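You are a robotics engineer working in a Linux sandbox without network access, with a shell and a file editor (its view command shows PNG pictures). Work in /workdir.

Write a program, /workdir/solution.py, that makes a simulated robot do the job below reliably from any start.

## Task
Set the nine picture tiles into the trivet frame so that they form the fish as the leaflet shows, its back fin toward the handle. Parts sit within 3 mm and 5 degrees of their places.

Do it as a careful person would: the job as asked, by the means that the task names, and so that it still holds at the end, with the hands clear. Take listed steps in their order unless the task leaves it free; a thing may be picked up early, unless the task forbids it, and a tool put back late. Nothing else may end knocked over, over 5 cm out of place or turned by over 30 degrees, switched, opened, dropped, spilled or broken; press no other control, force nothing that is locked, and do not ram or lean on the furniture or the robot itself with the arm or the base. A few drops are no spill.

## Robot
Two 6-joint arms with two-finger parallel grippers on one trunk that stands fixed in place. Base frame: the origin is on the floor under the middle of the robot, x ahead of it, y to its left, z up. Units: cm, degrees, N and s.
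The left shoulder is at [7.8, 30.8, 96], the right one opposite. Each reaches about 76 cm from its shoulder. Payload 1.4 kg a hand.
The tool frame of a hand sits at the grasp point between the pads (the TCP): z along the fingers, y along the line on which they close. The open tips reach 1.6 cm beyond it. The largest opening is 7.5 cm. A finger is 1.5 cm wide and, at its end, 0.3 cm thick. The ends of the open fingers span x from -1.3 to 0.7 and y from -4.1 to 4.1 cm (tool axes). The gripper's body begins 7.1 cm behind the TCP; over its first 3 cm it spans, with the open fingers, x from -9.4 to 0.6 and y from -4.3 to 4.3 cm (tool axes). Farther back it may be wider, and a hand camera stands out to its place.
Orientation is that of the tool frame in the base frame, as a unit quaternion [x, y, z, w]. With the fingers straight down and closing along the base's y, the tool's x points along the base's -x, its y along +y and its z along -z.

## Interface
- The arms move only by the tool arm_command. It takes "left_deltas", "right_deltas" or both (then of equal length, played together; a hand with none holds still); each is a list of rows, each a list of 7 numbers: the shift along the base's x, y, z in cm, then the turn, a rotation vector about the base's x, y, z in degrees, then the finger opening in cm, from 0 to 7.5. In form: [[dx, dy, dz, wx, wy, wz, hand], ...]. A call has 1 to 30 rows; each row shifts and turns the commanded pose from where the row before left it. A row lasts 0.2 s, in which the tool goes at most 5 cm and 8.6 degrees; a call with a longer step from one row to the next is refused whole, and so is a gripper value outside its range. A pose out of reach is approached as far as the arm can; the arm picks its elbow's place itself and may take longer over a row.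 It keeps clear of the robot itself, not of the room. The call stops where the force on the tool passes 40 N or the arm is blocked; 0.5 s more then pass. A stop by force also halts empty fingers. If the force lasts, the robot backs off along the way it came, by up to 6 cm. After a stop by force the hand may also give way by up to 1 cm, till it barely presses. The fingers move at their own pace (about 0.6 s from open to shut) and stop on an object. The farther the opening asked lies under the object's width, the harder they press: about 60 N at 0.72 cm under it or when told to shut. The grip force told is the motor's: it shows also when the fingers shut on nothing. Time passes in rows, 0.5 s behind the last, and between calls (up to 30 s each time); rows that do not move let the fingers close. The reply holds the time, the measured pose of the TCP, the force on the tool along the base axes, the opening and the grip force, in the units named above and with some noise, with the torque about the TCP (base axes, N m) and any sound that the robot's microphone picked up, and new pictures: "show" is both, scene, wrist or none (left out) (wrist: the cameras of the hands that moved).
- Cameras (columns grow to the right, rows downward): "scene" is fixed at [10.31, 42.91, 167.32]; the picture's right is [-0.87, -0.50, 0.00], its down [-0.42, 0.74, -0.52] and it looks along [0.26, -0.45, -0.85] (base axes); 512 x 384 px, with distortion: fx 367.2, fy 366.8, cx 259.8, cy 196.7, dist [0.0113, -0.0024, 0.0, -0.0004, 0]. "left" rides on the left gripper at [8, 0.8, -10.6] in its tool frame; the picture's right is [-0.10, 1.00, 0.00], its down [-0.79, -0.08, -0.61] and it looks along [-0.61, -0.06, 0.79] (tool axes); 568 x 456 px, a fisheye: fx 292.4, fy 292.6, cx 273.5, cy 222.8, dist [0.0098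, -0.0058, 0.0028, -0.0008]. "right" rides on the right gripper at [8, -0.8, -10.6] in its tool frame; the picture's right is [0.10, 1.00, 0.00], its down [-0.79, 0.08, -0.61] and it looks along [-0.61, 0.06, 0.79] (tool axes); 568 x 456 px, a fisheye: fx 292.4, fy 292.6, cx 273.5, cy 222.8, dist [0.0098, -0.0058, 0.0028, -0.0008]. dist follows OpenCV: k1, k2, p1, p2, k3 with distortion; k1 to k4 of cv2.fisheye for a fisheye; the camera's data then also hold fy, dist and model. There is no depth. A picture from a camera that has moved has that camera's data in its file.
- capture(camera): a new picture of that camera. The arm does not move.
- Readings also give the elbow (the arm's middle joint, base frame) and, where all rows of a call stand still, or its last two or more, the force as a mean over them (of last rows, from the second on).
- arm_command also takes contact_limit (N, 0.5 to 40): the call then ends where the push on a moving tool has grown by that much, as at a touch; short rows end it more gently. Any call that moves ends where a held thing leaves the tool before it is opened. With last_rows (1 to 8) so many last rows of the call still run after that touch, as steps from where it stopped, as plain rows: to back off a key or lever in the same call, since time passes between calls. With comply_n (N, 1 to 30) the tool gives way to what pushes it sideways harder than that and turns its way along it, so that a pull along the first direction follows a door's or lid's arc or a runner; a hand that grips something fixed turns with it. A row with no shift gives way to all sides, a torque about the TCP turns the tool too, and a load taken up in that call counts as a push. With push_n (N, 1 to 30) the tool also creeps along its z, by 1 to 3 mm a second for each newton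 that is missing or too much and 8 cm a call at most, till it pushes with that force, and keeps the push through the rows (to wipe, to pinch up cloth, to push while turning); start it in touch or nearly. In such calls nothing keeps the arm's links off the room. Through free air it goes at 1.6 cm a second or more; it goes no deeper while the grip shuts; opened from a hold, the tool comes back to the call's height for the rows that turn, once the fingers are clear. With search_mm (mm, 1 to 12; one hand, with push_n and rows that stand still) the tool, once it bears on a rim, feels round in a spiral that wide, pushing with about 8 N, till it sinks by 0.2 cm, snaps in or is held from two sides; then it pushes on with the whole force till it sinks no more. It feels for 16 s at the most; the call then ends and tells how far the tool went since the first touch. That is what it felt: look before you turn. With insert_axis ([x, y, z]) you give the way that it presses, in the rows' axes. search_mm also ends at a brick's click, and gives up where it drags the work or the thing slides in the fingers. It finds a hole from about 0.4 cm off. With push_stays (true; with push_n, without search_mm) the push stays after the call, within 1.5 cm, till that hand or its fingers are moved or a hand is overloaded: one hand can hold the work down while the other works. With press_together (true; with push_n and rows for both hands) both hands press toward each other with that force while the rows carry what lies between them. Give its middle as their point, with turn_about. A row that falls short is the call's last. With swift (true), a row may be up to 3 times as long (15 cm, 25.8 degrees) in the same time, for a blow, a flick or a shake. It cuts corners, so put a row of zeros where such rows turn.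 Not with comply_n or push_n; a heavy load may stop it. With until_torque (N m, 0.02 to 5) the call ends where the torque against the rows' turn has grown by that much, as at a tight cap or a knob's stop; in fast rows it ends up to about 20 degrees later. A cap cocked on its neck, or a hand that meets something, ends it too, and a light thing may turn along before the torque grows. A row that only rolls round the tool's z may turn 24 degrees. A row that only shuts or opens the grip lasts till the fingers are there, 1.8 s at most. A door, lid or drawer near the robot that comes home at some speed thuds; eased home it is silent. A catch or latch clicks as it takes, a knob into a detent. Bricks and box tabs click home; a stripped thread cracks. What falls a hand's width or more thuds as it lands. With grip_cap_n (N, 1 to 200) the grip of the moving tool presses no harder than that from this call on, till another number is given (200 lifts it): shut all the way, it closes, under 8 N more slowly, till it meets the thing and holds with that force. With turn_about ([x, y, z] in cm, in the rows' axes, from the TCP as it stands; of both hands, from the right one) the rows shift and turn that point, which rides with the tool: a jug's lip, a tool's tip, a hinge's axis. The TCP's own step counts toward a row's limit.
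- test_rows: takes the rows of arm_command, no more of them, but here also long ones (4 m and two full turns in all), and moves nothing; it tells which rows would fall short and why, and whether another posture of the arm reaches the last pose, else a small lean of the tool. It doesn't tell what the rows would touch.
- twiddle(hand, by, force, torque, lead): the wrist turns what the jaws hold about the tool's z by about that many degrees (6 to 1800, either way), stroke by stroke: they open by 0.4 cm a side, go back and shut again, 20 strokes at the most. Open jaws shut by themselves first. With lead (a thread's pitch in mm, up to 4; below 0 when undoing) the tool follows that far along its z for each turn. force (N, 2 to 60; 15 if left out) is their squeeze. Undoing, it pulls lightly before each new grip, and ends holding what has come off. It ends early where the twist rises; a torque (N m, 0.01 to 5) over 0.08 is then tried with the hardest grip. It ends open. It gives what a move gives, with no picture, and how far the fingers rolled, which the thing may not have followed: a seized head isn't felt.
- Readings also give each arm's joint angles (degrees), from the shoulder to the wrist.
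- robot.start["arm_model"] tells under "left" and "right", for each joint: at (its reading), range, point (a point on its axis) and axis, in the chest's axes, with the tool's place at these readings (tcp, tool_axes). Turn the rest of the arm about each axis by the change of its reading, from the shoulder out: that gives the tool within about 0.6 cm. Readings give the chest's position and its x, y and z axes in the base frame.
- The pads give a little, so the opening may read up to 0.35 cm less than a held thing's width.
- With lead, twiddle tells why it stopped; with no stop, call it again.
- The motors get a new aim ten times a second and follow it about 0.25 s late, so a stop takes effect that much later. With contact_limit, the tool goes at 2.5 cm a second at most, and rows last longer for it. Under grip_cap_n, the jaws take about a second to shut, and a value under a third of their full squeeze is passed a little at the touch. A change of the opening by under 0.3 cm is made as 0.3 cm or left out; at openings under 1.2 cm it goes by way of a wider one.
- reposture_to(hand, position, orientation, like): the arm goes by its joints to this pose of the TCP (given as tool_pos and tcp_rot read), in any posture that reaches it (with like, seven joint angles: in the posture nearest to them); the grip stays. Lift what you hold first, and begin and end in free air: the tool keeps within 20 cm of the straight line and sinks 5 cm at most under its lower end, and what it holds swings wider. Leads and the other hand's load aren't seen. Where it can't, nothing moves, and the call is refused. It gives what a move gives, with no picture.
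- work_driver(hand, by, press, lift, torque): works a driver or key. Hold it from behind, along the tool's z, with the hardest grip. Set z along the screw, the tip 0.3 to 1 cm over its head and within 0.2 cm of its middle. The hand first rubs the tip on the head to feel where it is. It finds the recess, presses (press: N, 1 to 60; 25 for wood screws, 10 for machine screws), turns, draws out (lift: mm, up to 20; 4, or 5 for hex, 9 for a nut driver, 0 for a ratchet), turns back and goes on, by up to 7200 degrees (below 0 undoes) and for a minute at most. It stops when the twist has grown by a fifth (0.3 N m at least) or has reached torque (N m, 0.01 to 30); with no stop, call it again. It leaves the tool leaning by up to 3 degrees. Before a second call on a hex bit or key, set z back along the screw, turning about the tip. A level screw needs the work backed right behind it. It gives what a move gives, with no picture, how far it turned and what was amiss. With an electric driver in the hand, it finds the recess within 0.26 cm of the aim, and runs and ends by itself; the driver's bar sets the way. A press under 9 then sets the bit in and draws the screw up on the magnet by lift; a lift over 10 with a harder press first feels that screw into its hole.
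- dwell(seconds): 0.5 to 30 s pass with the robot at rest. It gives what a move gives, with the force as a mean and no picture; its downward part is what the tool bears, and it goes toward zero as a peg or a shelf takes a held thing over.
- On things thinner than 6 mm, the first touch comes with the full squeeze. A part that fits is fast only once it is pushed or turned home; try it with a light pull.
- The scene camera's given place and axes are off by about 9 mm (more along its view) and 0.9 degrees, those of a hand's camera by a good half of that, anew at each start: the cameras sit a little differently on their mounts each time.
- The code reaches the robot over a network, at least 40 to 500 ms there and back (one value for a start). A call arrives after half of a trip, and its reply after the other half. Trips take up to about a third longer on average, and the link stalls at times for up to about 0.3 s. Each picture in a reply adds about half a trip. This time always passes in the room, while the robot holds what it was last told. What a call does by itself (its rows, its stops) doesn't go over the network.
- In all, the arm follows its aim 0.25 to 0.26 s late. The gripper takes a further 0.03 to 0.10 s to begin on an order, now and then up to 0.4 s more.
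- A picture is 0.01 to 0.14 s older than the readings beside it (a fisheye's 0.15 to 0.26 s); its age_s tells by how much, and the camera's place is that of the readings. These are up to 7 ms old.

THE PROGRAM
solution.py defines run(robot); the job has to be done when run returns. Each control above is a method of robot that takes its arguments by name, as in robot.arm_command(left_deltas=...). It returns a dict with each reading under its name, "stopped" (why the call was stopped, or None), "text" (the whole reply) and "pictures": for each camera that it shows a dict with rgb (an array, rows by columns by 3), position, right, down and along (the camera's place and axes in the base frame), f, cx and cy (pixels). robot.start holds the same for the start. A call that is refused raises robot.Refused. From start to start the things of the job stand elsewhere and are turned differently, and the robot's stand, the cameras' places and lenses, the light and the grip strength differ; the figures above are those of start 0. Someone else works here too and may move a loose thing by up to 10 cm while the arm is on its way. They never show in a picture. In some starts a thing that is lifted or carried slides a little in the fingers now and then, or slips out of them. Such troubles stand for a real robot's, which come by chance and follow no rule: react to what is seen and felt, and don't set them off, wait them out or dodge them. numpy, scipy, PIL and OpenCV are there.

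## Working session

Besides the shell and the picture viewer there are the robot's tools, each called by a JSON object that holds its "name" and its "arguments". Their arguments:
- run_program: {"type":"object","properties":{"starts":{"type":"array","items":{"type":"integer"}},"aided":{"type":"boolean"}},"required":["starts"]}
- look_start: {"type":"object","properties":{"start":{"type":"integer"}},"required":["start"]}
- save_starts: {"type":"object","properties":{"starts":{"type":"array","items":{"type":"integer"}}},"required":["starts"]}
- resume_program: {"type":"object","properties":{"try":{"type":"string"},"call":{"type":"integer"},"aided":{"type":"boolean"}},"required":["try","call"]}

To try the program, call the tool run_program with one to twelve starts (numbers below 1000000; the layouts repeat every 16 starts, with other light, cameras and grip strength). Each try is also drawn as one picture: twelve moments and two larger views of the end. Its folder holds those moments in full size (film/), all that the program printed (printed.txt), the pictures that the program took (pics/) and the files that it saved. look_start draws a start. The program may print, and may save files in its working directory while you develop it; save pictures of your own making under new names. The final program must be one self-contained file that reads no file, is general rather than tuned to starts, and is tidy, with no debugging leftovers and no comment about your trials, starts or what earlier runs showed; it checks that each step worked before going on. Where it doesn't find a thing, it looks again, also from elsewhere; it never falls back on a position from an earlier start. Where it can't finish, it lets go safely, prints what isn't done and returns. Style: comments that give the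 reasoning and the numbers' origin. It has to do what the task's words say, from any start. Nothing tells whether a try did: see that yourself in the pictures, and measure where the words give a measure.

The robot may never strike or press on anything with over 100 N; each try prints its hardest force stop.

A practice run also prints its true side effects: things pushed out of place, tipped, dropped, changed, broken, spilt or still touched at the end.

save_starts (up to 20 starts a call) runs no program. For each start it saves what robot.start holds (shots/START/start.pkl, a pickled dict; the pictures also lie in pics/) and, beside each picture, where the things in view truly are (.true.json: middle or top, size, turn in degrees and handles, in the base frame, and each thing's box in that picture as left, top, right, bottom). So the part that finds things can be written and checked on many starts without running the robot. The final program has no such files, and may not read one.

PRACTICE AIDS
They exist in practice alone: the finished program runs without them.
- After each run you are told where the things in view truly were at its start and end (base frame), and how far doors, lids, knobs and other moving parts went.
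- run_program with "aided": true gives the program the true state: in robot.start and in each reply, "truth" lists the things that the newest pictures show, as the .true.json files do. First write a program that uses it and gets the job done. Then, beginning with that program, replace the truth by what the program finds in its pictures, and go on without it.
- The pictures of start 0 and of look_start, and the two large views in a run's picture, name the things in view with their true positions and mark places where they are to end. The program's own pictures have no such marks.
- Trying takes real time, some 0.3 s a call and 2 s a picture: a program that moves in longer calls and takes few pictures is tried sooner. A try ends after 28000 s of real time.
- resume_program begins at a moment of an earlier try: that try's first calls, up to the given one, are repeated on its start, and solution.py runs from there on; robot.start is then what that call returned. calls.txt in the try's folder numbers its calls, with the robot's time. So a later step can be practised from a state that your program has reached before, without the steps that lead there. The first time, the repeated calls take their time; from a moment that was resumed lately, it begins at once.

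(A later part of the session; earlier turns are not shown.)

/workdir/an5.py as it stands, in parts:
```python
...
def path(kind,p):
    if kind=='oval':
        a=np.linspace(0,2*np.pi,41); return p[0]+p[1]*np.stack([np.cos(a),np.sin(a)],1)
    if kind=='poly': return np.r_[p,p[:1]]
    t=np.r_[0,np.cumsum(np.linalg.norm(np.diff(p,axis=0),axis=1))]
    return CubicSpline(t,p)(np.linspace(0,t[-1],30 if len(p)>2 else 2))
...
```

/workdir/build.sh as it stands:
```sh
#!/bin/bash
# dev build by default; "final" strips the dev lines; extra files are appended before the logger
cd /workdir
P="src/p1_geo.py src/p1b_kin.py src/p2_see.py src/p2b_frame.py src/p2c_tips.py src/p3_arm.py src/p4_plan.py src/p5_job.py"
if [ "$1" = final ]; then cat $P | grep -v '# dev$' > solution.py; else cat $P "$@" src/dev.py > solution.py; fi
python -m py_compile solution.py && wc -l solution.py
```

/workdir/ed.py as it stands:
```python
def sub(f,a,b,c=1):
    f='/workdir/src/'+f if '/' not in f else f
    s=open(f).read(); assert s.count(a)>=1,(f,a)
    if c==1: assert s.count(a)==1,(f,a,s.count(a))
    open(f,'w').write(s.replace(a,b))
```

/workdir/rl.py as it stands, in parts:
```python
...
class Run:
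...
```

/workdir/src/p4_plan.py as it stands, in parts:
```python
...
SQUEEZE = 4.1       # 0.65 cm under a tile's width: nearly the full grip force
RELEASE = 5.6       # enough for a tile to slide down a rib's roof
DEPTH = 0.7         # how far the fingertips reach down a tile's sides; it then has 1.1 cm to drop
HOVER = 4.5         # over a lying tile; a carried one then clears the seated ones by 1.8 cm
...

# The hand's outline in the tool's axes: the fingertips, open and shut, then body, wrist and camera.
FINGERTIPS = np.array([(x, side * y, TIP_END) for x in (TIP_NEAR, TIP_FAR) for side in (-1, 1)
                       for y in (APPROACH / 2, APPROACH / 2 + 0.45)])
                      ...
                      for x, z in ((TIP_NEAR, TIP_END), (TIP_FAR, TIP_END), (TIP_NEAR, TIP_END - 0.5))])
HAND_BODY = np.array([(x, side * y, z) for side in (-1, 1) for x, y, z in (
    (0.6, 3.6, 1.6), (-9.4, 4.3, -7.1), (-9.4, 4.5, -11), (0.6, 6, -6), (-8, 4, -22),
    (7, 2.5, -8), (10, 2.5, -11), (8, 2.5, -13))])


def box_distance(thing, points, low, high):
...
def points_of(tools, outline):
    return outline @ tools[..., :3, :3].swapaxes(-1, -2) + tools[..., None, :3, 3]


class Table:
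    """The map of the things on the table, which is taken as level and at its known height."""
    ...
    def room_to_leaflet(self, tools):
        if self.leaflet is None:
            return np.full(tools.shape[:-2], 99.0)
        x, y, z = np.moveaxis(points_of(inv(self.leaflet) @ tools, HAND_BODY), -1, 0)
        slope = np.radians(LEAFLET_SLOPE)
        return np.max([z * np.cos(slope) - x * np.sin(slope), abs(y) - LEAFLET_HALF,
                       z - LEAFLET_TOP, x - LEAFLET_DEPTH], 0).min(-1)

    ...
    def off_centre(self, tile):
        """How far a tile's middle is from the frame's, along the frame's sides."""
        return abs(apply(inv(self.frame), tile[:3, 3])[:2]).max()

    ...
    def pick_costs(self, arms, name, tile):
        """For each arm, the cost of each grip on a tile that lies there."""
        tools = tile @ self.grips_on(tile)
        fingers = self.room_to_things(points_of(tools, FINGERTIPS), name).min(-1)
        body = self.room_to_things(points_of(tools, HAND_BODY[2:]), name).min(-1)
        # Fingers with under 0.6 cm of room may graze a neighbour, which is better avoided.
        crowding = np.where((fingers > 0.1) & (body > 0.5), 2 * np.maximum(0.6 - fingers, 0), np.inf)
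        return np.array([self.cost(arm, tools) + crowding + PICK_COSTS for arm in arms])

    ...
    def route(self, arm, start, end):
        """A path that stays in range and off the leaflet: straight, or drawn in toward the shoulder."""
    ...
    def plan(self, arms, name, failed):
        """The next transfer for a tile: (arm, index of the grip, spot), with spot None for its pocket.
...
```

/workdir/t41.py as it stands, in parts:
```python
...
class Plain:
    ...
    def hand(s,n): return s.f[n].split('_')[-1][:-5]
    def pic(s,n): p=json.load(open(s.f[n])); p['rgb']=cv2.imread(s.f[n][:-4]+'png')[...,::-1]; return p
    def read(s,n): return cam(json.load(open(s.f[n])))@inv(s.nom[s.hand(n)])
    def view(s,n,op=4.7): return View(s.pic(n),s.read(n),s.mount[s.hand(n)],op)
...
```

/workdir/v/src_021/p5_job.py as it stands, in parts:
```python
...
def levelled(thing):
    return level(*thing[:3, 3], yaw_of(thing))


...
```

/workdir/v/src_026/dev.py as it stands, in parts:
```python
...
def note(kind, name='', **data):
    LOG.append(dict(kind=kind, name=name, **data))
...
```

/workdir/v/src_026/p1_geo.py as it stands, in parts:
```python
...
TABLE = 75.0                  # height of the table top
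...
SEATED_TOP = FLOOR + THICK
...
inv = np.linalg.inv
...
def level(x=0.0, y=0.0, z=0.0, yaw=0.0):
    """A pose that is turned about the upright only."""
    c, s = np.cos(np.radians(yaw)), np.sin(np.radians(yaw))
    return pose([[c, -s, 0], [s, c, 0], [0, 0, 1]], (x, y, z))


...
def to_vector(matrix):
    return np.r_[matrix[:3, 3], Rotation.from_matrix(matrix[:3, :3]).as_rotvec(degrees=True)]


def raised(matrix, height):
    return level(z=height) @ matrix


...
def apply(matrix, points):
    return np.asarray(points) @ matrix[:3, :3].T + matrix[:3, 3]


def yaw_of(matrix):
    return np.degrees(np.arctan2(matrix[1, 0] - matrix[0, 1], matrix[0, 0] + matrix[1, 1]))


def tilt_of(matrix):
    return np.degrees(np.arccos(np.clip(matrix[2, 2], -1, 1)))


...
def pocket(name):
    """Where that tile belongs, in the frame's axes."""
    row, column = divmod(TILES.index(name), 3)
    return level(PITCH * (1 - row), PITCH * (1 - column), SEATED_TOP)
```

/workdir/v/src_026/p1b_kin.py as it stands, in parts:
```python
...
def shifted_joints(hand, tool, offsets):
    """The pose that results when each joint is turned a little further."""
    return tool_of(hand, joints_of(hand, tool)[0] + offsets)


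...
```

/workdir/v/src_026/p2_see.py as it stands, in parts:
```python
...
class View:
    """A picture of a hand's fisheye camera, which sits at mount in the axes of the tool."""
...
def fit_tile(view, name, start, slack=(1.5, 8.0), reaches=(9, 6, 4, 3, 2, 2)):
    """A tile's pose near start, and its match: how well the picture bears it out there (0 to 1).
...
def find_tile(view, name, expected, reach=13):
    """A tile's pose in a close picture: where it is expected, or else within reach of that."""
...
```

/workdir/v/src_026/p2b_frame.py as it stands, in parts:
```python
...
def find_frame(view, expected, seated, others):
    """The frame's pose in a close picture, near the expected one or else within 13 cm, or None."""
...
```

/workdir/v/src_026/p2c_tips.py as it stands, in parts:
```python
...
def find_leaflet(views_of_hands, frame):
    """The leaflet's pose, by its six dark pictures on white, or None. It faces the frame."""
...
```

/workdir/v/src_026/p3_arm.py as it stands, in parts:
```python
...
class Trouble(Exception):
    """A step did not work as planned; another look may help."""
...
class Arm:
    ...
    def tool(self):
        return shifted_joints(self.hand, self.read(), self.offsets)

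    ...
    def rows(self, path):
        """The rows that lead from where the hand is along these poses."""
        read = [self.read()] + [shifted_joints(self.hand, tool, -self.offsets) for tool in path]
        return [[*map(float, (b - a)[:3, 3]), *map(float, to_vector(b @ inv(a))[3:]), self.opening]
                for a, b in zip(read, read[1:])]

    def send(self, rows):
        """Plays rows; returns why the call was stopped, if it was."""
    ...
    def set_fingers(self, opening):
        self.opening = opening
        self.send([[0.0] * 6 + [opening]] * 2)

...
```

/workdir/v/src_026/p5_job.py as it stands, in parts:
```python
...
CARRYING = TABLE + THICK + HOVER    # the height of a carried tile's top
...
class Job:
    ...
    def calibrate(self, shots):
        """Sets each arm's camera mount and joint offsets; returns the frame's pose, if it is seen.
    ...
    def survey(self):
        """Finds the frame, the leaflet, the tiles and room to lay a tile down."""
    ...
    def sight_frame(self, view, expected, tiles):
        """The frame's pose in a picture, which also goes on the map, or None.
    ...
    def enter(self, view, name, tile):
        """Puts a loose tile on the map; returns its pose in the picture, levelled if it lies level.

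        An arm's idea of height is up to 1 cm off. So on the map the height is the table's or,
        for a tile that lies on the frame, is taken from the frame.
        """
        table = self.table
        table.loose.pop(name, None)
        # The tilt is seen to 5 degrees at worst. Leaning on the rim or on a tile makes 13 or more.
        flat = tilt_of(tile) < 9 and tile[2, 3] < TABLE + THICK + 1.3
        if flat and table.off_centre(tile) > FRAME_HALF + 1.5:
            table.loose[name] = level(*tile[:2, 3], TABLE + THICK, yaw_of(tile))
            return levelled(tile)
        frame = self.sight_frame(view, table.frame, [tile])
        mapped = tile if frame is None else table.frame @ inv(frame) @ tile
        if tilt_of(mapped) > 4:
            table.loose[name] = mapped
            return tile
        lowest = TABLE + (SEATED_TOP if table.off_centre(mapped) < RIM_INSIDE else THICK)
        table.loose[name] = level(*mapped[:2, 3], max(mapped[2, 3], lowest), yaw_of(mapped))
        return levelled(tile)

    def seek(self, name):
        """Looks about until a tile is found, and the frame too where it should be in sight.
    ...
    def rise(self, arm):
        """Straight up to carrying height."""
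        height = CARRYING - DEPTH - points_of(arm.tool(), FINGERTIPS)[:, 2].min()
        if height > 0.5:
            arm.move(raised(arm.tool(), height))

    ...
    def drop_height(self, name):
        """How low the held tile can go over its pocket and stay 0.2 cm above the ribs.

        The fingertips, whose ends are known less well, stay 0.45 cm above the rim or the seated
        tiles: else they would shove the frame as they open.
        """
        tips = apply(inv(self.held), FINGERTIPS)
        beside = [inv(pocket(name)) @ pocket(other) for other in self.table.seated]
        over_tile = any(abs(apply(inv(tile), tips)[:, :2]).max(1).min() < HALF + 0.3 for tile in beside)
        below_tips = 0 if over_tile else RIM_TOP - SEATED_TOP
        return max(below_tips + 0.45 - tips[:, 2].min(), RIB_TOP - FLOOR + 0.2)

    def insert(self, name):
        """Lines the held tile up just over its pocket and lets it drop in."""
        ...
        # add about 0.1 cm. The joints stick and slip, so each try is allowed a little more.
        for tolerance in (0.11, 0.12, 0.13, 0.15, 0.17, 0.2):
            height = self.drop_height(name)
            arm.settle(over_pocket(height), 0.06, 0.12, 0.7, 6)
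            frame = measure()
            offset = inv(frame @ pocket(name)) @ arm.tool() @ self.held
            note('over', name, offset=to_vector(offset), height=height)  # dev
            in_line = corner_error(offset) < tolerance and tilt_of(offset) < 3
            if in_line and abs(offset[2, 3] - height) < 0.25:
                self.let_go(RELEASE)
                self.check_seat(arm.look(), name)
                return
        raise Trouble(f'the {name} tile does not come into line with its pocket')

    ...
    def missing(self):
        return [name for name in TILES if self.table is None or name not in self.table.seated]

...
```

{"name": "resume_program", "arguments": {"try": "028_start606", "call": 101, "aided": true}}

```text
start 606: the program ran to its end; ended at 135 s after 8 calls; force stops 0; side effects: none; picture: runs/038_start606/film.png
truly, at the start (base frame, cm): teal picture tile middle [31.8, -11.7, 75.7], turned 31.0 degrees; yellow picture tile middle [49.5, 22.3, 75.7], turned 148.0 degrees; blue picture tile middle [34.5, 23.8, 75.7], turned -121.0 degrees; pink picture tile middle [27.2, 3.3, 75.7], turned 88.0 degrees; orange picture tile middle [29.3, 37.9, 75.7], turned -118.0 degrees; green picture tile middle [52.4, -11.0, 75.7], turned -103.0 degrees; purple picture tile middle [26.5, 11.7, 75.7], turned -35.0 degrees; red picture tile middle [59.6, 28.6, 75.7], turned -81.0 degrees; grey picture tile middle [38.3, -22.2, 75.7], turned -21.0 degrees; trivet frame middle [42.8, 7.0, 75.8], turned -90.0 degrees; mould yoke middle [36.5, 62.0, 77.3], turned 0.0 degrees; mould yoke middle [43.0, 62.0, 77.3], turned 0.0 degrees; plaster mould half middle [52.1, 62.0, 80.2], turned 90.0 degrees; spares box back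 clip middle [71.9, 42.0, 83.6], turned to 0.0 degrees (shut 0.0, open 120.0)
truly, at the end (base frame, cm): teal picture tile middle [46.2, 12.2, 76.7], turned -89.0 degrees; yellow picture tile middle [46.1, 7.0, 76.7], turned -90.0 degrees; blue picture tile middle [34.5, 23.8, 75.7], turned -121.0 degrees; pink picture tile middle [27.2, 3.3, 75.7], turned 88.0 degrees; green picture tile middle [52.4, -11.0, 75.7], turned -103.0 degrees; purple picture tile middle [26.5, 11.7, 75.7], turned -35.0 degrees; red picture tile middle [59.6, 28.6, 75.7], turned -81.0 degrees; grey picture tile middle [38.3, -22.2, 75.7], turned -21.0 degrees; trivet frame middle [42.8, 7.0, 75.8], turned -90.0 degrees; leaflet middle [70.5, 1.3, 88.3], turned -94.0 degrees; spares box back clip middle [71.9, 42.0, 83.6], turned to 0.0 degrees (shut 0.0, open 120.0)
truly, parts that move: spares box back clip turns from 0 (shut) to 120 (open) degrees: 0 at the start, 0 to 0 on the way, 0 at the end
130.3 [46.68, 6.25, 81.57] {'teal pi': ([46.2, 12.2, 76.7], -89.0), 'yellow ': ([46.1, 7.0, 76.7], -90.0), 'trivet ': ([42.8, 7.0, 75.8], -90.0)}
131.8 [46.69, 6.25, 81.58] {'teal pi': ([46.2, 12.2, 76.7], -89.0), 'yellow ': ([46.1, 7.0, 76.7], -90.0), 'trivet ': ([42.8, 7.0, 75.8], -90.0)}
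133.2 [46.69, 6.25, 81.58] {'teal pi': ([46.2, 12.2, 76.7], -89.0), 'yellow ': ([46.1, 7.0, 76.7], -90.0), 'trivet ': ([42.8, 7.0, 75.8], -90.0)}
134.6 [46.69, 6.25, 81.59] {'teal pi': ([46.2, 12.2, 76.7], -89.0), 'yellow ': ([46.1, 7.0, 76.7], -90.0), 'trivet ': ([42.8, 7.0, 75.8], -90.0)}
```

```bash
cd /workdir && export OMP_NUM_THREADS=1 OPENBLAS_NUM_THREADS=1; cat > t42.py <<'E'
from t41 import *
P=Plain('runs/028_start606')
for n in (86,89,98,102):
    v=P.view(n); tool=P.read(n)
    t=find_tile(v,'teal',level(46.5,11.5,77.5),5)
    y=find_tile(v,'yellow',level(tool[0,3],tool[1,3],tool[2,3]-0.9 if n<100 else 77.5),5)
    f=find_frame(v,t@inv(pocket('teal')),['teal'],[y])
    print(n,'teal',t[:3,3],round(yaw_of(t),1),'frame',f[:3,3],round(yaw_of(f),1),'yellow in pocket',to_vector(inv(f@pocket('yellow'))@y))
E
python t42.py; sed -n 89,98p runs/028_start606/calls.txt
```

```text
86 teal [46.83 11.4  77.42] -1.5 frame [41.47  6.38 74.68] -2.4 yellow in pocket [ 0.18 -0.26  3.93  2.16 -1.24  0.49]
89 teal [46.87 11.59 77.25] -1.2 frame [41.43  6.49 74.64] -2.2 yellow in pocket [ 0.04 -0.15  2.36  1.37 -0.85  0.58]
98 teal [46.82 11.56 77.18] -1.1 frame [41.33  6.45 74.62] -2.2 yellow in pocket [ 0.03  0.01  1.01 -0.17  0.41 -0.36]
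102 teal [46.85 11.9  77.38] -1.4 frame [41.51  6.77 74.66] -1.7 yellow in pocket [ 0.06  0.03 -0.19  0.98 -1.2   0.55]
89 116.7 s capture
90 118.0 s arm_command
91 118.9 s arm_command
92 119.8 s arm_command
93 120.7 s arm_command
94 121.5 s arm_command
95 122.4 s arm_command
96 123.6 s dwell
97 124.8 s dwell
98 125.0 s capture
```

```bash
cd /workdir && export OMP_NUM_THREADS=1 OPENBLAS_NUM_THREADS=1; cat > t43.py <<'E'
import glob,cv2,json,sys,numpy as np
d=sys.argv[1]
fs=sorted(glob.glob(d+'/pics/*.png'),key=lambda f:int(f.split('/')[-1].split('_')[0]))[3:]
caps=[int(l.split()[0]) for l in open(d+'/calls.txt') if 'capture' in l]
D=dict(zip(caps,fs))
if len(sys.argv)==2: print(' | '.join(f"{n}{f.split('_')[-1][0]} "+','.join('%.0f'%v for v in json.load(open(f[:-3]+'json'))['position']) for n,f in D.items()))
else:
    ims=[]
    for n in map(int,sys.argv[2:]):
        im=cv2.imread(D[n])[20:380,70:490].copy(); cv2.putText(im,str(n),(5,20),0,0.7,(0,0,255),2); ims.append(im)
    while len(ims)%3: ims.append(0*ims[0])
    cv2.imwrite('pics/m.png',np.vstack([np.hstack(ims[i:i+3]) for i in range(0,len(ims),3)]))
E
python t43.py runs/028_start404 | cut -c1-1100; python t43.py runs/028_start101 | cut -c1-500
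```

```text
5l 19,28,109 | 8l 27,27,104 | 11l 27,19,102 | 15r 19,-28,108 | 18r 27,-27,105 | 21r 27,-19,102 | 25r 52,-25,93 | 28r 52,-24,90 | 33r 52,-24,88 | 45l 34,-13,93 | 48l 32,-16,92 | 52l 32,-16,90 | 57l 32,-16,88 | 63l 40,9,93 | 67l 40,9,91 | 72l 40,9,90 | 76l 40,9,92 | 79l 44,25,92 | 82l 43,25,90 | 87l 43,25,88 | 93l 33,13,92 | 97l 33,13,91 | 105l 33,13,90 | 109l 33,13,92 | 112l 15,22,93 | 116l 15,22,90 | 120l 15,22,88 | 127l 17,30,103 | 130l 16,33,92 | 133l 16,33,90 | 138l 16,33,88 | 145l 37,3,104 | 148l 44,14,104 | 151l 27,12,94 | 156l 26,12,91 | 161l 26,13,89 | 167l 33,7,92 | 171l 33,7,91 | 177l 33,7,90 | 185l 33,7,90 | 189l 33,7,92 | 193l 22,-13,89 | 196l 22,-14,86 | 200l 22,-14,84 | 206l 24,18,89 | 210l 24,18,87 | 218l 24,18,86 | 222l 24,18,88 | 225l 37,35,93 | 229l 36,35,90 | 233l 36,35,88 | 239l 28,12,92 | 243l 28,13,91 | 247l 28,13,90 | 251l 28,13,92 | 255r 46,-14,92 | 259r 46,-14,89 | 267r 46,-14,87 | 280l 38,-9,93 | 284l 38,-9,90 | 288l 38,-9,88 | 294l 28,7,93 | 298l 28,7,91 | 302l 28,7,90 | 306l 28,7,92 | 309l 15,-9,92 | 312l 15,-9,90 | 319l 15,-9,88 | 325l 23,18,92 | 330l 23,1
5l 19,28,109 | 8l 27,27,105 | 11l 27,19,102 | 15r 19,-28,108 | 18r 27,-27,105 | 21r 27,-19,102 | 25r 51,-35,88 | 28r 51,-35,86 | 34r 51,-35,84 | 41r 41,-27,97 | 44r 49,-34,88 | 48r 40,-26,97 | 51r 44,-19,88 | 55r 45,-19,85 | 60r 45,-19,83 | 73l 27,9,90 | 76l 27,9,88 | 81l 27,9,86 | 87l 52,18,90 | 92l 52,17,90 | 98l 52,17,88 | 102l 52,17,88 | 106l 52,17,90 | 110l 49,17,90 | 114l 49,17,87 | 118l 49,17,85 | 124l 40,3,90 | 127l 40,3,88 | 135l 40,3,87 | 140l 40,3,88 | 143l 37,25,88 | 147l 37,25,86 | 
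```

```bash
cd /workdir && python t43.py runs/028_start404 138 145 148 151 161 167
```

```text
(no output)
```

View /workdir/pics/m.png

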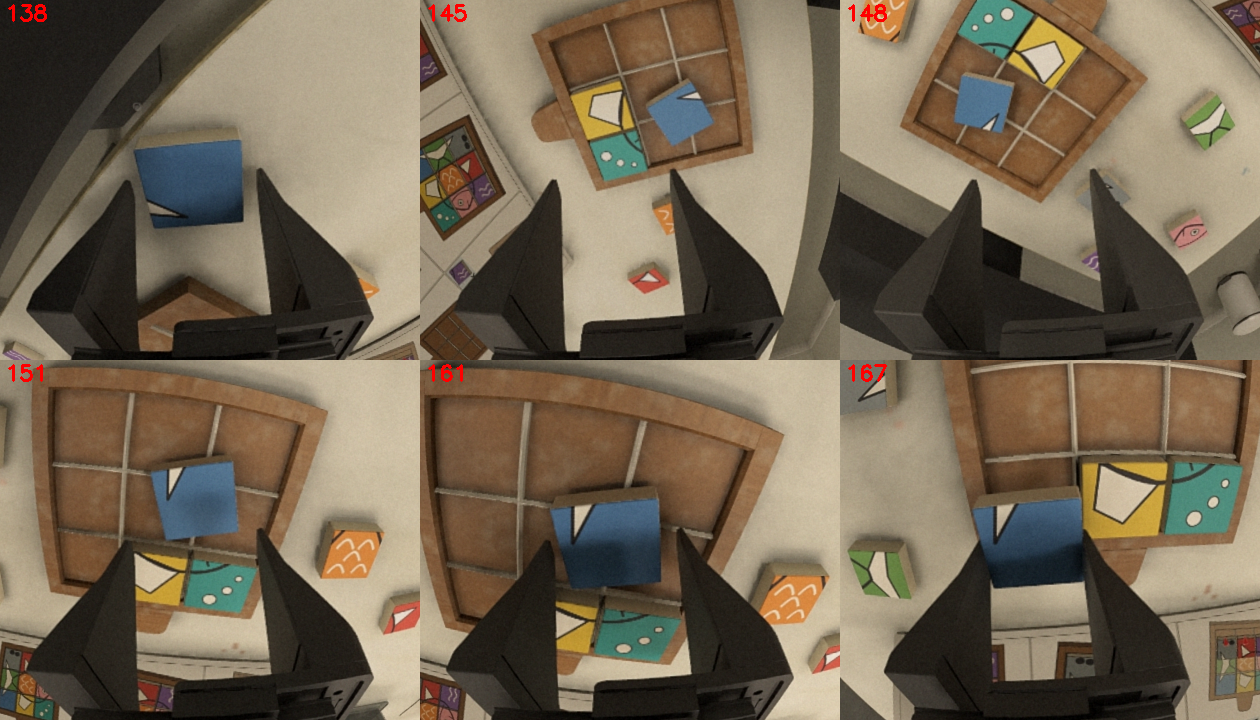

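```bash
cd /workdir && export OMP_NUM_THREADS=1 OPENBLAS_NUM_THREADS=1; cat > t44.py <<'E'
from t41 import *
P=Plain('runs/028_start404')
for n in (145,148,151,156,161):
    v=P.view(n,5.6 if n<150 else 6.3); tool=P.read(n)
    for h in (THICK,SEATED_TOP+0.5):
        b=find_tile(v,'blue',level(35,14,TABLE+h),16)
        f=find_frame(v,level(36,12,75),['teal','yellow'],[b] if b is not None else [])
        if b is not None and f is not None: print(n,h,'blue in frame',to_vector(inv(f)@b),'tilt',round(tilt_of(inv(f)@b),1),'match',round(fit_tile(v,'blue',b)[1],2))
        else: print(n,h,b is None,f is None)
E
python t44.py
```

```text
145 1.5 blue in frame [-1.79  2.39  2.83 -0.53 -0.41 18.04] tilt 0.7 match 0.92
145 3.0 blue in frame [-1.79  2.38  2.86 -0.74 -0.4  18.03] tilt 0.8 match 0.92
148 1.5 blue in frame [-1.69  2.24  3.28  2.47 -2.41 17.33] tilt 3.4 match 0.91
148 3.0 blue in frame [-1.68  2.24  3.31  2.37 -2.55 17.34] tilt 3.5 match 0.91
151 1.5 blue in frame [-1.77  2.28  3.02  0.5   1.15 17.97] tilt 1.2 match 0.95
151 3.0 blue in frame [-1.77  2.28  3.03  0.49  1.19 17.97] tilt 1.3 match 0.95
156 1.5 blue in frame [-1.78  2.28  3.    0.09  1.01 18.08] tilt 1.0 match 0.92
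156 3.0 blue in frame [-1.78  2.28  3.    0.08  1.05 18.11] tilt 1.0 match 0.92
161 1.5 blue in frame [-1.8   2.29  3.04 -0.11  1.23 17.76] tilt 1.2 match 0.91
161 3.0 blue in frame [-1.81  2.29  3.04 -0.1   1.25 17.76] tilt 1.2 match 0.92
```

```bash
cd /workdir && export OMP_NUM_THREADS=1 OPENBLAS_NUM_THREADS=1; cat > t44.py <<'E'
from t41 import *
P=Plain('runs/028_start404')
for n in (127,145,148):
    v=P.view(n,5.6); tool=P.read(n); pt=apply(tool,(2.5,0,17))
    print(n,pt)
    for name in TILES[2:]:
        b=find_tile(v,name,level(*pt[:2],TABLE+THICK),16)
        if b is not None: print('  ',name,b[:3,3],round(yaw_of(b)),'tilt',round(tilt_of(b),1),'match',round(fit_tile(v,name,b)[1],2))
    f=find_frame(v,level(36,12,75),['teal','yellow'],[]); print('   frame',None if f is None else (f[:3,3],yaw_of(f),tilt_of(f)))
E
python t44.py
```

```text
127 [22.87 26.65 75.92]
   blue [22.22 27.08 76.36] 49 tilt 2.8 match 0.82
   frame (array([36.4 , 11.4 , 74.91]), np.float64(-1.3324023406486183), np.float64(1.4752044069562742))
145 [39.58  8.32 76.15]
   blue [34.88 13.89 77.68] 17 tilt 2.4 match 0.92
   frame (array([36.71, 11.44, 74.93]), np.float64(-0.9516921722818988), np.float64(1.8302154922720917))
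148 [39.72 10.75 76.28]
   blue [34.84 13.37 78.28] 16 tilt 3.9 match 0.92
   orange [37.78 26.61 76.52] -81 tilt 2.6 match 0.89
   frame (array([36.57, 11.03, 75.1 ]), np.float64(-1.2123035264925088), np.float64(1.9261549058459897))
```

```bash
cd /workdir && export OMP_NUM_THREADS=1 OPENBLAS_NUM_THREADS=1; cat > t45.py <<'E'
from t41 import *
P=Plain('runs/028_start404'); st=Run('runs/029_start606').L[0]['reply']
class Rb: start=st
job=Job(Rb)
shots={a:[(P.pic(n),P.read(n)) for n in list(P.f)[:6] if P.hand(n)==a.hand] for a in job.arms}
frame=job.calibrate(shots); print(frame[:3,3],[a.offsets for a in job.arms])
views=[[View(p,shifted_joints(a.hand,r,a.offsets),a.mount) for p,r in shots[a]] for a in job.arms]
job.table=T=Table(frame,find_leaflet(views,frame))
job.look_out=lambda:[v for pair in zip(*views) for v in pair]
job.survey(); print({k:v[:2,3] for k,v in T.loose.items()})
for n in ('teal','yellow'): del T.loose[n]; T.seated.append(n)
del T.loose['blue']
a=job.arms[0]
for n in (145,148):
    tool=shifted_joints('left',P.read(n),a.offsets); v=View(P.pic(n),tool,a.mount,5.6); point=apply(tool,(2.5,0,17))[:2]
    T.loose.pop('blue',None)
    f=job.sight_frame(v,T.frame,[]); print(n,point,'frame',None if f is None else (f[:3,3],yaw_of(f),tilt_of(f)))
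    for other in job.missing():
        for h in (THICK,SEATED_TOP+0.5) if other=='blue' else (THICK,):
            t=find_tile(v,other,level(*point,TABLE+h),16)
            if t is not None:
                job.enter(v,other,t); print('  ',other,T.loose[other][:3,3],round(yaw_of(t)),round(tilt_of(T.loose[other]),1),round(fit_tile(v,other,t)[1],2)); break
    try: print(T.plan(job.arms,'blue',[('left',0)])[1:],T.dbg)
    except Trouble as e: print(e)
E
python t45.py
```

```text
[35.89 12.6  75.  ] [array([ 1.58, -0.25, -0.2 ,  2.11, -0.41,  0.07]), array([-0.2 , -0.14,  0.1 , -0.22,  1.24,  0.42])]
{'teal': array([ 51.21, -16.83]), 'yellow': array([47.43, 32.26]), 'blue': array([21.02, 27.67]), 'pink': array([ 34.08, -16.57]), 'orange': array([36.11, 28.28]), 'green': array([46.51, -5.67]), 'purple': array([23.41, -9.72]), 'red': array([42.73, 40.26]), 'grey': array([31.92, -2.45])}
145 [38.9  9.5] frame (array([35.91, 12.54, 75.26]), np.float64(0.6833087604708951), np.float64(0.24491493413113802))
   blue [34.09 14.92 77.82] 19 0.0 0.92
no hand can take the blue tile to its place
148 [39.09 12.29] frame (array([35.89, 12.49, 75.32]), np.float64(0.4485330741053547), np.float64(0.4744068433869281))
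   blue [34.19 14.72 78.28] 18 0.0 0.92
   orange [36.69 28.09 76.5 ] -79 0.0 0.89
(np.int64(60), None) 0.0
```

```bash
cd /workdir && export OMP_NUM_THREADS=1 OPENBLAS_NUM_THREADS=1; grep -n -A3 "^HAND_BODY" v/src_021/p4_plan.py; grep -n "HAND_BODY" v/src_021/*.py src/*.py | cut -c1-150; python - <<'E'
from ed import sub
sub('p4_plan.py', """# The hand's outline in the tool's axes: the fingertips, open and shut, then body, wrist and camera.
""", """# The hand's outline in the tool's axes: the fingertips, open and shut, then body, wrist and camera.
""")
sub('p4_plan.py', """HAND_BODY = np.array([(x, side * y, z) for side in (-1, 1) for x, y, z in (
    (0.6, 3.6, 1.6), (-9.4, 4.3, -7.1), (-9.4, 4.5, -11), (0.6, 6, -6), (-8, 4, -22),
    (7, 2.5, -8), (10, 2.5, -11), (8, 2.5, -13))])
""", """HAND_BODY = np.array([(x, side * y, z) for side in (-1, 1) for x, y, z in (
    (-9.4, 4.3, -7.1), (-9.4, 4.5, -11), (0.6, 6, -6), (-8, 4, -22),
    (7, 2.5, -8), (10, 2.5, -11), (8, 2.5, -13))])
WHOLE_HAND = np.vstack([FINGERTIPS[[1, 3]], HAND_BODY])     # two outer corners do for the tips
""")
sub('p4_plan.py', "points_of(inv(self.leaflet) @ tools, HAND_BODY)", "points_of(inv(self.leaflet) @ tools, WHOLE_HAND)")
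sub('p4_plan.py', "points_of(tools, HAND_BODY[2:])", "points_of(tools, HAND_BODY)")
sub('p4_plan.py', "RELEASE = 5.6       # enough for a tile to slide down a rib's roof\n",
 "RELEASE = 5.2       # the tile falls freely, and the fingertips hardly reach over the next one\n")
sub('p5_job.py', """        The fingertips, whose ends are known less well, stay 0.45 cm above the rim or the seated
""", """        The fingertips, whose ends are known less well, stay 0.5 cm above the rim or the seated
""")
sub('p5_job.py', "below_tips + 0.45 - tips", "below_tips + 0.5 - tips")
sub('p5_job.py', "if in_line and abs(offset[2, 3] - height) < 0.25:", "if in_line and -0.15 < offset[2, 3] - height < 0.25:")
sub('p5_job.py', """        mapped = tile if frame is None else table.frame @ inv(frame) @ tile
        if tilt_of(mapped) > 4:
            table.loose[name] = mapped
            return tile
        lowest = TABLE + (SEATED_TOP if table.off_centre(mapped) < RIM_INSIDE else THICK)
        table.loose[name] = level(*mapped[:2, 3], max(mapped[2, 3], lowest), yaw_of(mapped))
        return levelled(tile)
""", """        mapped = tile if frame is None else table.frame @ inv(frame) @ tile
        lowest = TABLE + (SEATED_TOP if table.off_centre(mapped) < RIM_INSIDE else THICK)
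        mapped = raised(mapped, max(lowest - mapped[2, 3], 0))
        if tilt_of(mapped) > 4:
            table.loose[name] = mapped
            return tile
        table.loose[name] = levelled(mapped)
        return levelled(tile)
""")
E
python - <<'E'
import sys; sys.path.insert(0,'/workdir')
from rl import *
print(FINGERTIPS[[1,3]])
E
python t45.py | tail -6; cat src/x_drop.py
```

```text
25:HAND_BODY = np.array([(x, side * y, z) for side in (-1, 1) for x, y, z in (
26-    (0.6, 3.6, 1.6), (-9.4, 4.3, -7.1), (-9.4, 4.5, -11), (0.6, 6, -6), (-8, 4, -22),
27-    (7, 2.5, -8), (10, 2.5, -11), (8, 2.5, -13))])
28-
v/src_021/p4_plan.py:25:HAND_BODY = np.array([(x, side * y, z) for side in (-1, 1) for x, y, z in (
v/src_021/p4_plan.py:58:        x, y, z = np.moveaxis(points_of(inv(self.leaflet) @ tools, HAND_BODY), -1, 0)
v/src_021/p4_plan.py:94:        body = self.room_to_things(points_of(tools, HAND_BODY[2:]), name).min(-1)
src/p4_plan.py:26:HAND_BODY = np.array([(x, side * y, z) for side in (-1, 1) for x, y, z in (
src/p4_plan.py:59:        x, y, z = np.moveaxis(points_of(inv(self.leaflet) @ tools, HAND_BODY), -1, 0)
src/p4_plan.py:99:        body = self.room_to_things(points_of(tools, HAND_BODY[2:]), name).min(-1)
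[[ 0.65 -3.6   1.6 ]
 [ 0.65  3.6   1.6 ]]
   blue [34.09 14.92 77.82] 19 0.0 0.92
(np.int64(60), None) 0.3605464301380208
148 [39.09 12.29] frame (array([35.89, 12.49, 75.32]), np.float64(0.4485330741053547), np.float64(0.4744068433869281))
   blue [34.19 14.72 78.28] 18 0.0 0.92
   orange [36.69 28.09 76.5 ] -79 0.0 0.89
(np.int64(60), None) 0.0

# dev: drop tiles over the frame
DROP = {'orange': (-5.22, 0, 0), 'green': (1.5, 1.5, 30), 'purple': (-6.5, 0, 10), 'red': (1.2, 0, 25), 'grey': (0, 1.5, 0)}
_insert = Job.insert
def insert(self, name):
    if name not in DROP: return _insert(self, name)
    x, y, yaw = DROP.pop(name); arm = self.carrier
    opts = [self.table.frame @ raised(pocket(name), CARRYING - TABLE - SEATED_TOP) @ level(x, y, 0, k * yaw) @ inv(self.held) for k in (1, -1, 0)]
    self.travel(arm, next((o for o in opts if arm.strain(o) < 0.9), opts[-1]))
    arm.set_fingers(RELEASE); arm.set_fingers(SQUEEZE)
    note('dropped', name)
    raise Trouble('dropped for a test')
Job.insert = insert
```

```bash
cd /workdir && cat > src/x_drop2.py <<'E'


# dev: tiles are lost on the way, near or over the frame
import time
RNG = np.random.default_rng(time.time_ns() % 2 ** 32); DONE = set(); NOW = [None]
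_insert = Job.insert
def insert(self, name):
    if name in DONE or RNG.random() < 0.2: DONE.add(name); return _insert(self, name)
    DONE.add(name); arm = self.carrier
    target = self.table.frame @ raised(pocket(name), CARRYING - TABLE - SEATED_TOP) @ inv(self.held)
    self.rise(arm); path = self.table.route(arm, arm.tool(), target)
    near = [k for k, t in enumerate(path) if self.table.off_centre(t @ self.held) < 14]
    k = max(int(RNG.choice(near)) - 1, 0); rows = arm.rows(path)[:k + 4]
    for r in rows[k:]: r[6] = 5.6
    arm.send(rows); arm.set_fingers(SQUEEZE)
    note('dropped', name)
    raise Trouble('dropped for a test')
Job.insert = insert
E
./build.sh src/x_drop2.py; cp -r src v/src_039
```

```text
1679 solution.py
```

{"name": "run_program", "arguments": {"starts": [48,49,52,56,57,62], "aided": true}}

```text
start 48: the program ran to its end; ended at 807 s after 624 calls; force stops 0; side effects: none; picture: runs/039_start48/film.png
truly, at the start (base frame, cm): teal picture tile middle [56.1, -22.5, 75.7], turned -172.0 degrees; yellow picture tile middle [54.9, 6.4, 75.7], turned -72.0 degrees; blue picture tile middle [68.8, 10.1, 75.7], turned -88.0 degrees; pink picture tile middle [41.9, -28.4, 75.7], turned 59.0 degrees; orange picture tile middle [53.8, 17.8, 75.7], turned 157.0 degrees; green picture tile middle [54.8, -41.8, 75.7], turned -77.0 degrees; purple picture tile middle [32.4, -20.7, 75.7], turned 77.0 degrees; red picture tile middle [51.0, 30.2, 75.7], turned -61.0 degrees; grey picture tile middle [45.3, -37.8, 75.7], turned 55.0 degrees; mould yoke middle [41.5, 47.0, 77.3], turned 0.0 degrees; mould yoke middle [48.0, 47.0, 77.3], turned 0.0 degrees; clamp bar middle [34.0, 65.0, 75.8], turned -90.0 degrees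; plaster mould half middle [57.1, 47.0, 80.2], turned 90.0 degrees
truly, at the end (base frame, cm): teal picture tile middle [51.2, -2.9, 76.7], turned -90.0 degrees; yellow picture tile middle [51.2, -8.0, 76.7], turned -90.0 degrees; blue picture tile middle [51.3, -13.2, 76.7], turned -90.0 degrees; pink picture tile middle [46.0, -2.8, 76.7], turned -90.0 degrees; orange picture tile middle [45.9, -8.0, 76.7], turned -90.0 degrees; green picture tile middle [46.0, -13.2, 76.7], turned -90.0 degrees; purple picture tile middle [40.8, -2.8, 76.7], turned -90.0 degrees; red picture tile middle [40.8, -8.0, 76.7], turned -90.0 degrees; grey picture tile middle [40.9, -13.2, 76.7], turned -90.0 degrees; mould yoke middle [41.5, 47.0, 77.3], turned 0.0 degrees; clamp bar middle [34.0, 65.0, 75.8], turned -90.0 degrees; mould yoke middle [48.0, 47.0, 77.3], turned 0.0 degrees; plaster mould half middle [57.1, 47.0, 80.2], turned 90.0 degrees
truly, parts that move: spares box back clip turns from 0 (shut) to 120 (open) degrees: 0 at the start, 0 to 0 on the way, 0 at the end
Setting the teal tile: dropped for a test.
Setting the yellow tile: dropped for a test.
Setting the blue tile: dropped for a test.
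Setting the pink tile: dropped for a test.
Setting the orange tile: dropped for a test.
Setting the green tile: dropped for a test.
Setting the red tile: dropped for a test.
All nine tiles are seated.

start 49: the program ran to its end; ended at 832 s after 591 calls; force stops 0; side effects: none; picture: runs/039_start49/film.png
truly, at the start (base frame, cm): teal picture tile middle [39.3, -37.0, 75.7], turned 119.0 degrees; yellow picture tile middle [50.4, 12.3, 75.7], turned -48.0 degrees; blue picture tile middle [47.7, 21.2, 75.7], turned -1.0 degrees; pink picture tile middle [51.8, -17.2, 75.7], turned 75.0 degrees; orange picture tile middle [35.1, 20.4, 75.7], turned 173.0 degrees; green picture tile middle [49.6, -29.6, 75.7], turned -78.0 degrees; purple picture tile middle [43.3, -18.0, 75.7], turned -15.0 degrees; red picture tile middle [33.1, 10.7, 75.7], turned 81.0 degrees; grey picture tile middle [34.3, -28.4, 75.7], turned -124.0 degrees; trivet frame middle [42.8, -3.0, 75.8], turned -90.0 degrees
truly, at the end (base frame, cm): teal picture tile middle [46.2, 2.1, 76.7], turned -91.0 degrees; yellow picture tile middle [46.2, -3.0, 76.7], turned -90.0 degrees; blue picture tile middle [46.1, -8.3, 76.7], turned -90.0 degrees; pink picture tile middle [41.1, 2.2, 76.7], turned -90.0 degrees; orange picture tile middle [40.9, -3.0, 76.7], turned -90.0 degrees; green picture tile middle [41.0, -8.2, 76.7], turned -90.0 degrees; purple picture tile middle [35.8, 2.1, 76.7], turned -90.0 degrees; red picture tile middle [35.8, -3.0, 76.7], turned -90.0 degrees; grey picture tile middle [35.8, -8.2, 76.7], turned -91.0 degrees; mould yoke middle [36.5, 52.0, 77.3], turned 0.0 degrees; mould yoke middle [43.0, 52.0, 77.3], turned 0.0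 degrees; clamp bar middle [29.0, 70.0, 75.8], turned -90.0 degrees; plaster mould half middle [52.1, 52.0, 80.2], turned 90.0 degrees
truly, parts that move: spares box back clip turns from 0 (shut) to 120 (open) degrees: 0 at the start, 0 to 0 on the way, 0 at the end
Setting the teal tile: dropped for a test.
Setting the yellow tile: dropped for a test.
Setting the blue tile: dropped for a test.
Setting the pink tile: dropped for a test.
Setting the orange tile: dropped for a test.
Setting the orange tile: the left hand was stopped: something is in its way.
Setting the green tile: dropped for a test.
Setting the purple tile: dropped for a test.
Setting the red tile: dropped for a test.
All nine tiles are seated.

start 52: the program ran to its end; ended at 1104 s after 596 calls; force stops 0; side effects: none; picture: runs/039_start52/film.png
truly, at the start (base frame, cm): teal picture tile middle [51.1, -17.2, 75.7], turned 0.0 degrees; yellow picture tile middle [47.8, 31.3, 75.7], turned -24.0 degrees; blue picture tile middle [21.8, 27.2, 75.7], turned -44.0 degrees; pink picture tile middle [34.2, -17.0, 75.7], turned -106.0 degrees; orange picture tile middle [36.9, 27.7, 75.7], turned -170.0 degrees; green picture tile middle [46.3, -6.1, 75.7], turned 82.0 degrees; purple picture tile middle [23.5, -10.2, 75.7], turned -98.0 degrees; red picture tile middle [43.3, 39.5, 75.7], turned -161.0 degrees; grey picture tile middle [31.6, -2.8, 75.7], turned -9.0 degrees; trivet frame middle [37.8, 12.0, 75.8], turned -90.0 degrees; leaflet middle [63.6, 12.3, 88.3], turned -87.0 degrees
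truly, at the end (base frame, cm): teal picture tile middle [41.1, 17.3, 76.7], turned -90.0 degrees; yellow picture tile middle [41.2, 12.1, 76.7], turned -90.0 degrees; blue picture tile middle [41.2, 6.8, 76.7], turned -90.0 degrees; pink picture tile middle [39.6, -3.1, 75.7], turned -118.0 degrees; orange picture tile middle [35.9, 12.0, 76.7], turned -90.0 degrees; green picture tile middle [36.0, 6.8, 76.7], turned -90.0 degrees; purple picture tile middle [30.7, 17.2, 76.7], turned -90.0 degrees; red picture tile middle [30.8, 12.1, 76.7], turned -90.0 degrees; grey picture tile middle [30.8, 6.8, 76.7], turned -90.0 degrees; mould yoke middle [31.5, 67.0, 77.3], turned 0.0 degrees; mould yoke middle [38.0, 67.0, 77.3], turned 0.0 degrees; plaster mould half middle [47.1, 67.0, 80.2], turned 90.0 degrees; trivet frame middle [37.8, 12.0, 75.8], turned -90.0 degrees; clamp bar middle [24.0, 85.0, 75.8], turned -90.0 degrees
truly, parts that move: spares box back clip turns from 0 (shut) to 120 (open) degrees: 0 at the start, 0 to 0 on the way, 0 at the end
Setting the yellow tile: dropped for a test.
Setting the blue tile: dropped for a test.
Setting the pink tile: dropped for a test.
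Leaving the pink tile: the pink tile is not to be found.
Setting the orange tile: dropped for a test.
Setting the purple tile: dropped for a test.
Leaving the pink tile: the pink tile is not to be found.
Not set in the frame: pink.

start 56: the program ran to its end; ended at 916 s after 735 calls; force stops 0; side effects: none; picture: runs/039_start56/film.png
truly, at the start (base frame, cm): teal picture tile middle [46.8, -35.6, 75.7], turned 63.0 degrees; yellow picture tile middle [60.5, 22.0, 75.7], turned -161.0 degrees; blue picture tile middle [42.7, 11.3, 75.7], turned -107.0 degrees; pink picture tile middle [50.6, -20.6, 75.7], turned 159.0 degrees; orange picture tile middle [41.5, -24.1, 75.7], turned -179.0 degrees; green picture tile middle [63.6, -30.2, 75.7], turned 66.0 degrees; purple picture tile middle [36.7, -11.2, 75.7], turned 112.0 degrees; red picture tile middle [48.2, 22.4, 75.7], turned -61.0 degrees; grey picture tile middle [55.5, -30.1, 75.7], turned -101.0 degrees; trivet frame middle [52.8, -3.0, 75.8], turned -90.0 degrees
truly, at the end (base frame, cm): teal picture tile middle [56.2, 2.2, 76.7], turned -90.0 degrees; yellow picture tile middle [56.3, -3.0, 76.7], turned -90.0 degrees; blue picture tile middle [56.2, -8.1, 76.7], turned -90.0 degrees; pink picture tile middle [51.0, 2.2, 76.7], turned -90.0 degrees; orange picture tile middle [51.0, -3.0, 76.7], turned -90.0 degrees; green picture tile middle [51.1, -8.2, 76.7], turned -90.0 degrees; purple picture tile middle [45.8, 2.2, 76.7], turned -90.0 degrees; red picture tile middle [45.9, -2.9, 76.7], turned -90.0 degrees; grey picture tile middle [45.8, -8.2, 76.7], turned -90.0 degrees; mould yoke middle [46.5, 52.0, 77.3], turned 0.0 degrees; mould yoke middle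 [53.0, 52.0, 77.3], turned 0.0 degrees; plaster mould half middle [62.1, 52.0, 80.2], turned 90.0 degrees
truly, parts that move: spares box back clip turns from 0 (shut) to 120 (open) degrees: 0 at the start, 0 to 0 on the way, 0 at the end
Setting the teal tile: the right hand was stopped: stopped in row 2 (right hand): the held thing left the tool; the commanded pose is now the measured one.
Setting the teal tile: the right hand was stopped: stopped in row 7 (right hand): the held thing left the tool; the commanded pose is now the measured one.
Setting the teal tile: dropped for a test.
Setting the blue tile: dropped for a test.
Setting the blue tile: the right hand was stopped: stopped in row 1 (right hand): the held thing left the tool; the commanded pose is now the measured one.
Setting the pink tile: dropped for a test.
Setting the orange tile: dropped for a test.
Setting the green tile: dropped for a test.
Setting the purple tile: dropped for a test.
Setting the red tile: dropped for a test.
Setting the grey tile: dropped for a test.
All nine tiles are seated.

start 57: the program ran to its end; ended at 1275 s after 770 calls; force stops 0; side effects: none; picture: runs/039_start57/film.png
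truly, at the start (base frame, cm): teal picture tile middle [41.4, -10.0, 75.7], turned -137.0 degrees; yellow picture tile middle [58.2, 22.4, 75.7], turned -7.0 degrees; blue picture tile middle [42.0, 23.1, 75.7], turned -111.0 degrees; pink picture tile middle [53.7, -12.5, 75.7], turned 115.0 degrees; orange picture tile middle [58.7, 32.3, 75.7], turned -42.0 degrees; green picture tile middle [62.6, -21.8, 75.7], turned 166.0 degrees; purple picture tile middle [39.3, -18.4, 75.7], turned 17.0 degrees; red picture tile middle [33.5, 27.1, 75.7], turned -10.0 degrees; grey picture tile middle [52.6, -26.1, 75.7], turned 54.0 degrees; trivet frame middle [47.8, 7.0, 75.8], turned -90.0 degrees
truly, at the end (base frame, cm): teal picture tile middle [51.3, 12.2, 76.7], turned -91.0 degrees; yellow picture tile middle [51.3, 7.0, 76.7], turned -90.0 degrees; blue picture tile middle [51.2, 1.8, 76.7], turned -90.0 degrees; pink picture tile middle [46.0, 12.2, 76.7], turned -91.0 degrees; orange picture tile middle [49.4, 18.0, 77.4], turned -113.0 degrees; green picture tile middle [46.0, 1.8, 76.7], turned -91.0 degrees; purple picture tile middle [40.8, 12.3, 76.7], turned -90.0 degrees; red picture tile middle [40.8, 7.1, 76.7], turned -90.0 degrees; grey picture tile middle [40.8, 1.9, 76.7], turned -91.0 degrees; mould yoke middle [41.5, 62.0, 77.3], turned 0.0 degrees; mould yoke middle [48.0, 62.0, 77.3], turned 0.0 degrees; plaster mould half middle [57.1, 62.0, 80.2], turned 90.0 degrees; clamp bar middle [34.0, 80.0, 75.8], turned -90.0 degrees
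truly, parts that move: spares box back clip turns from 0 (shut) to 120 (open) degrees: 0 at the start, 0 to 0 on the way, 0 at the end
Setting the teal tile: dropped for a test.
Setting the yellow tile: dropped for a test.
Setting the blue tile: dropped for a test.
Setting the blue tile: the frame is not where it was.
Setting the pink tile: dropped for a test.
Setting the orange tile: dropped for a test.
Leaving the orange tile: the orange tile is not to be found.
Setting the green tile: dropped for a test.
Setting the green tile: the frame is not where it was.
Setting the purple tile: dropped for a test.
Setting the red tile: dropped for a test.
Leaving the orange tile: the orange tile is not to be found.
Not set in the frame: orange.

start 62: the program ran to its end; ended at 655 s after 441 calls; force stops 0; side effects: none; picture: runs/039_start62/film.png
truly, at the start (base frame, cm): teal picture tile middle [31.8, -11.7, 75.7], turned 31.0 degrees; yellow picture tile middle [49.5, 22.3, 75.7], turned 148.0 degrees; blue picture tile middle [34.5, 23.8, 75.7], turned -121.0 degrees; pink picture tile middle [27.2, 3.3, 75.7], turned 88.0 degrees; orange picture tile middle [29.3, 37.9, 75.7], turned -118.0 degrees; green picture tile middle [52.4, -11.0, 75.7], turned -103.0 degrees; purple picture tile middle [26.5, 11.7, 75.7], turned -35.0 degrees; red picture tile middle [59.6, 28.6, 75.7], turned -81.0 degrees; grey picture tile middle [38.3, -22.2, 75.7], turned -21.0 degrees; trivet frame middle [42.8, 7.0, 75.8], turned -90.0 degrees; mould yoke middle [36.5, 62.0, 77.3], turned 0.0 degrees; mould yoke middle [43.0, 62.0, 77.3], turned 0.0 degrees; leaflet middle [70.5, 1.3, 88.3], turned -94.0 degrees
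truly, at the end (base frame, cm): teal picture tile middle [46.2, 12.2, 76.7], turned -90.0 degrees; yellow picture tile middle [46.2, 7.0, 76.7], turned -90.0 degrees; blue picture tile middle [46.2, 1.8, 76.7], turned -91.0 degrees; pink picture tile middle [41.0, 12.2, 76.7], turned -90.0 degrees; orange picture tile middle [41.0, 7.1, 76.7], turned -90.0 degrees; green picture tile middle [41.0, 1.8, 76.7], turned -90.0 degrees; purple picture tile middle [35.8, 12.2, 76.7], turned -90.0 degrees; red picture tile middle [35.8, 7.0, 76.7], turned -90.0 degrees; grey picture tile middle [35.8, 1.8, 76.7], turned -90.0 degrees; mould yoke middle [36.5, 62.0, 77.3], turned 0.0 degrees; mould yoke middle [43.0, 62.0, 77.3], turned 0.0 degrees; plaster mould half middle [52.1, 62.0, 80.2], turned 90.0 degrees; clamp bar middle [29.0, 80.0, 75.8], turned -90.0 degrees
truly, parts that move: spares box back clip turns from 0 (shut) to 120 (open) degrees: 0 at the start, 0 to 0 on the way, 0 at the end
Setting the teal tile: dropped for a test.
Setting the yellow tile: dropped for a test.
Setting the blue tile: dropped for a test.
Setting the pink tile: dropped for a test.
Setting the green tile: dropped for a test.
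All nine tiles are seated.
```

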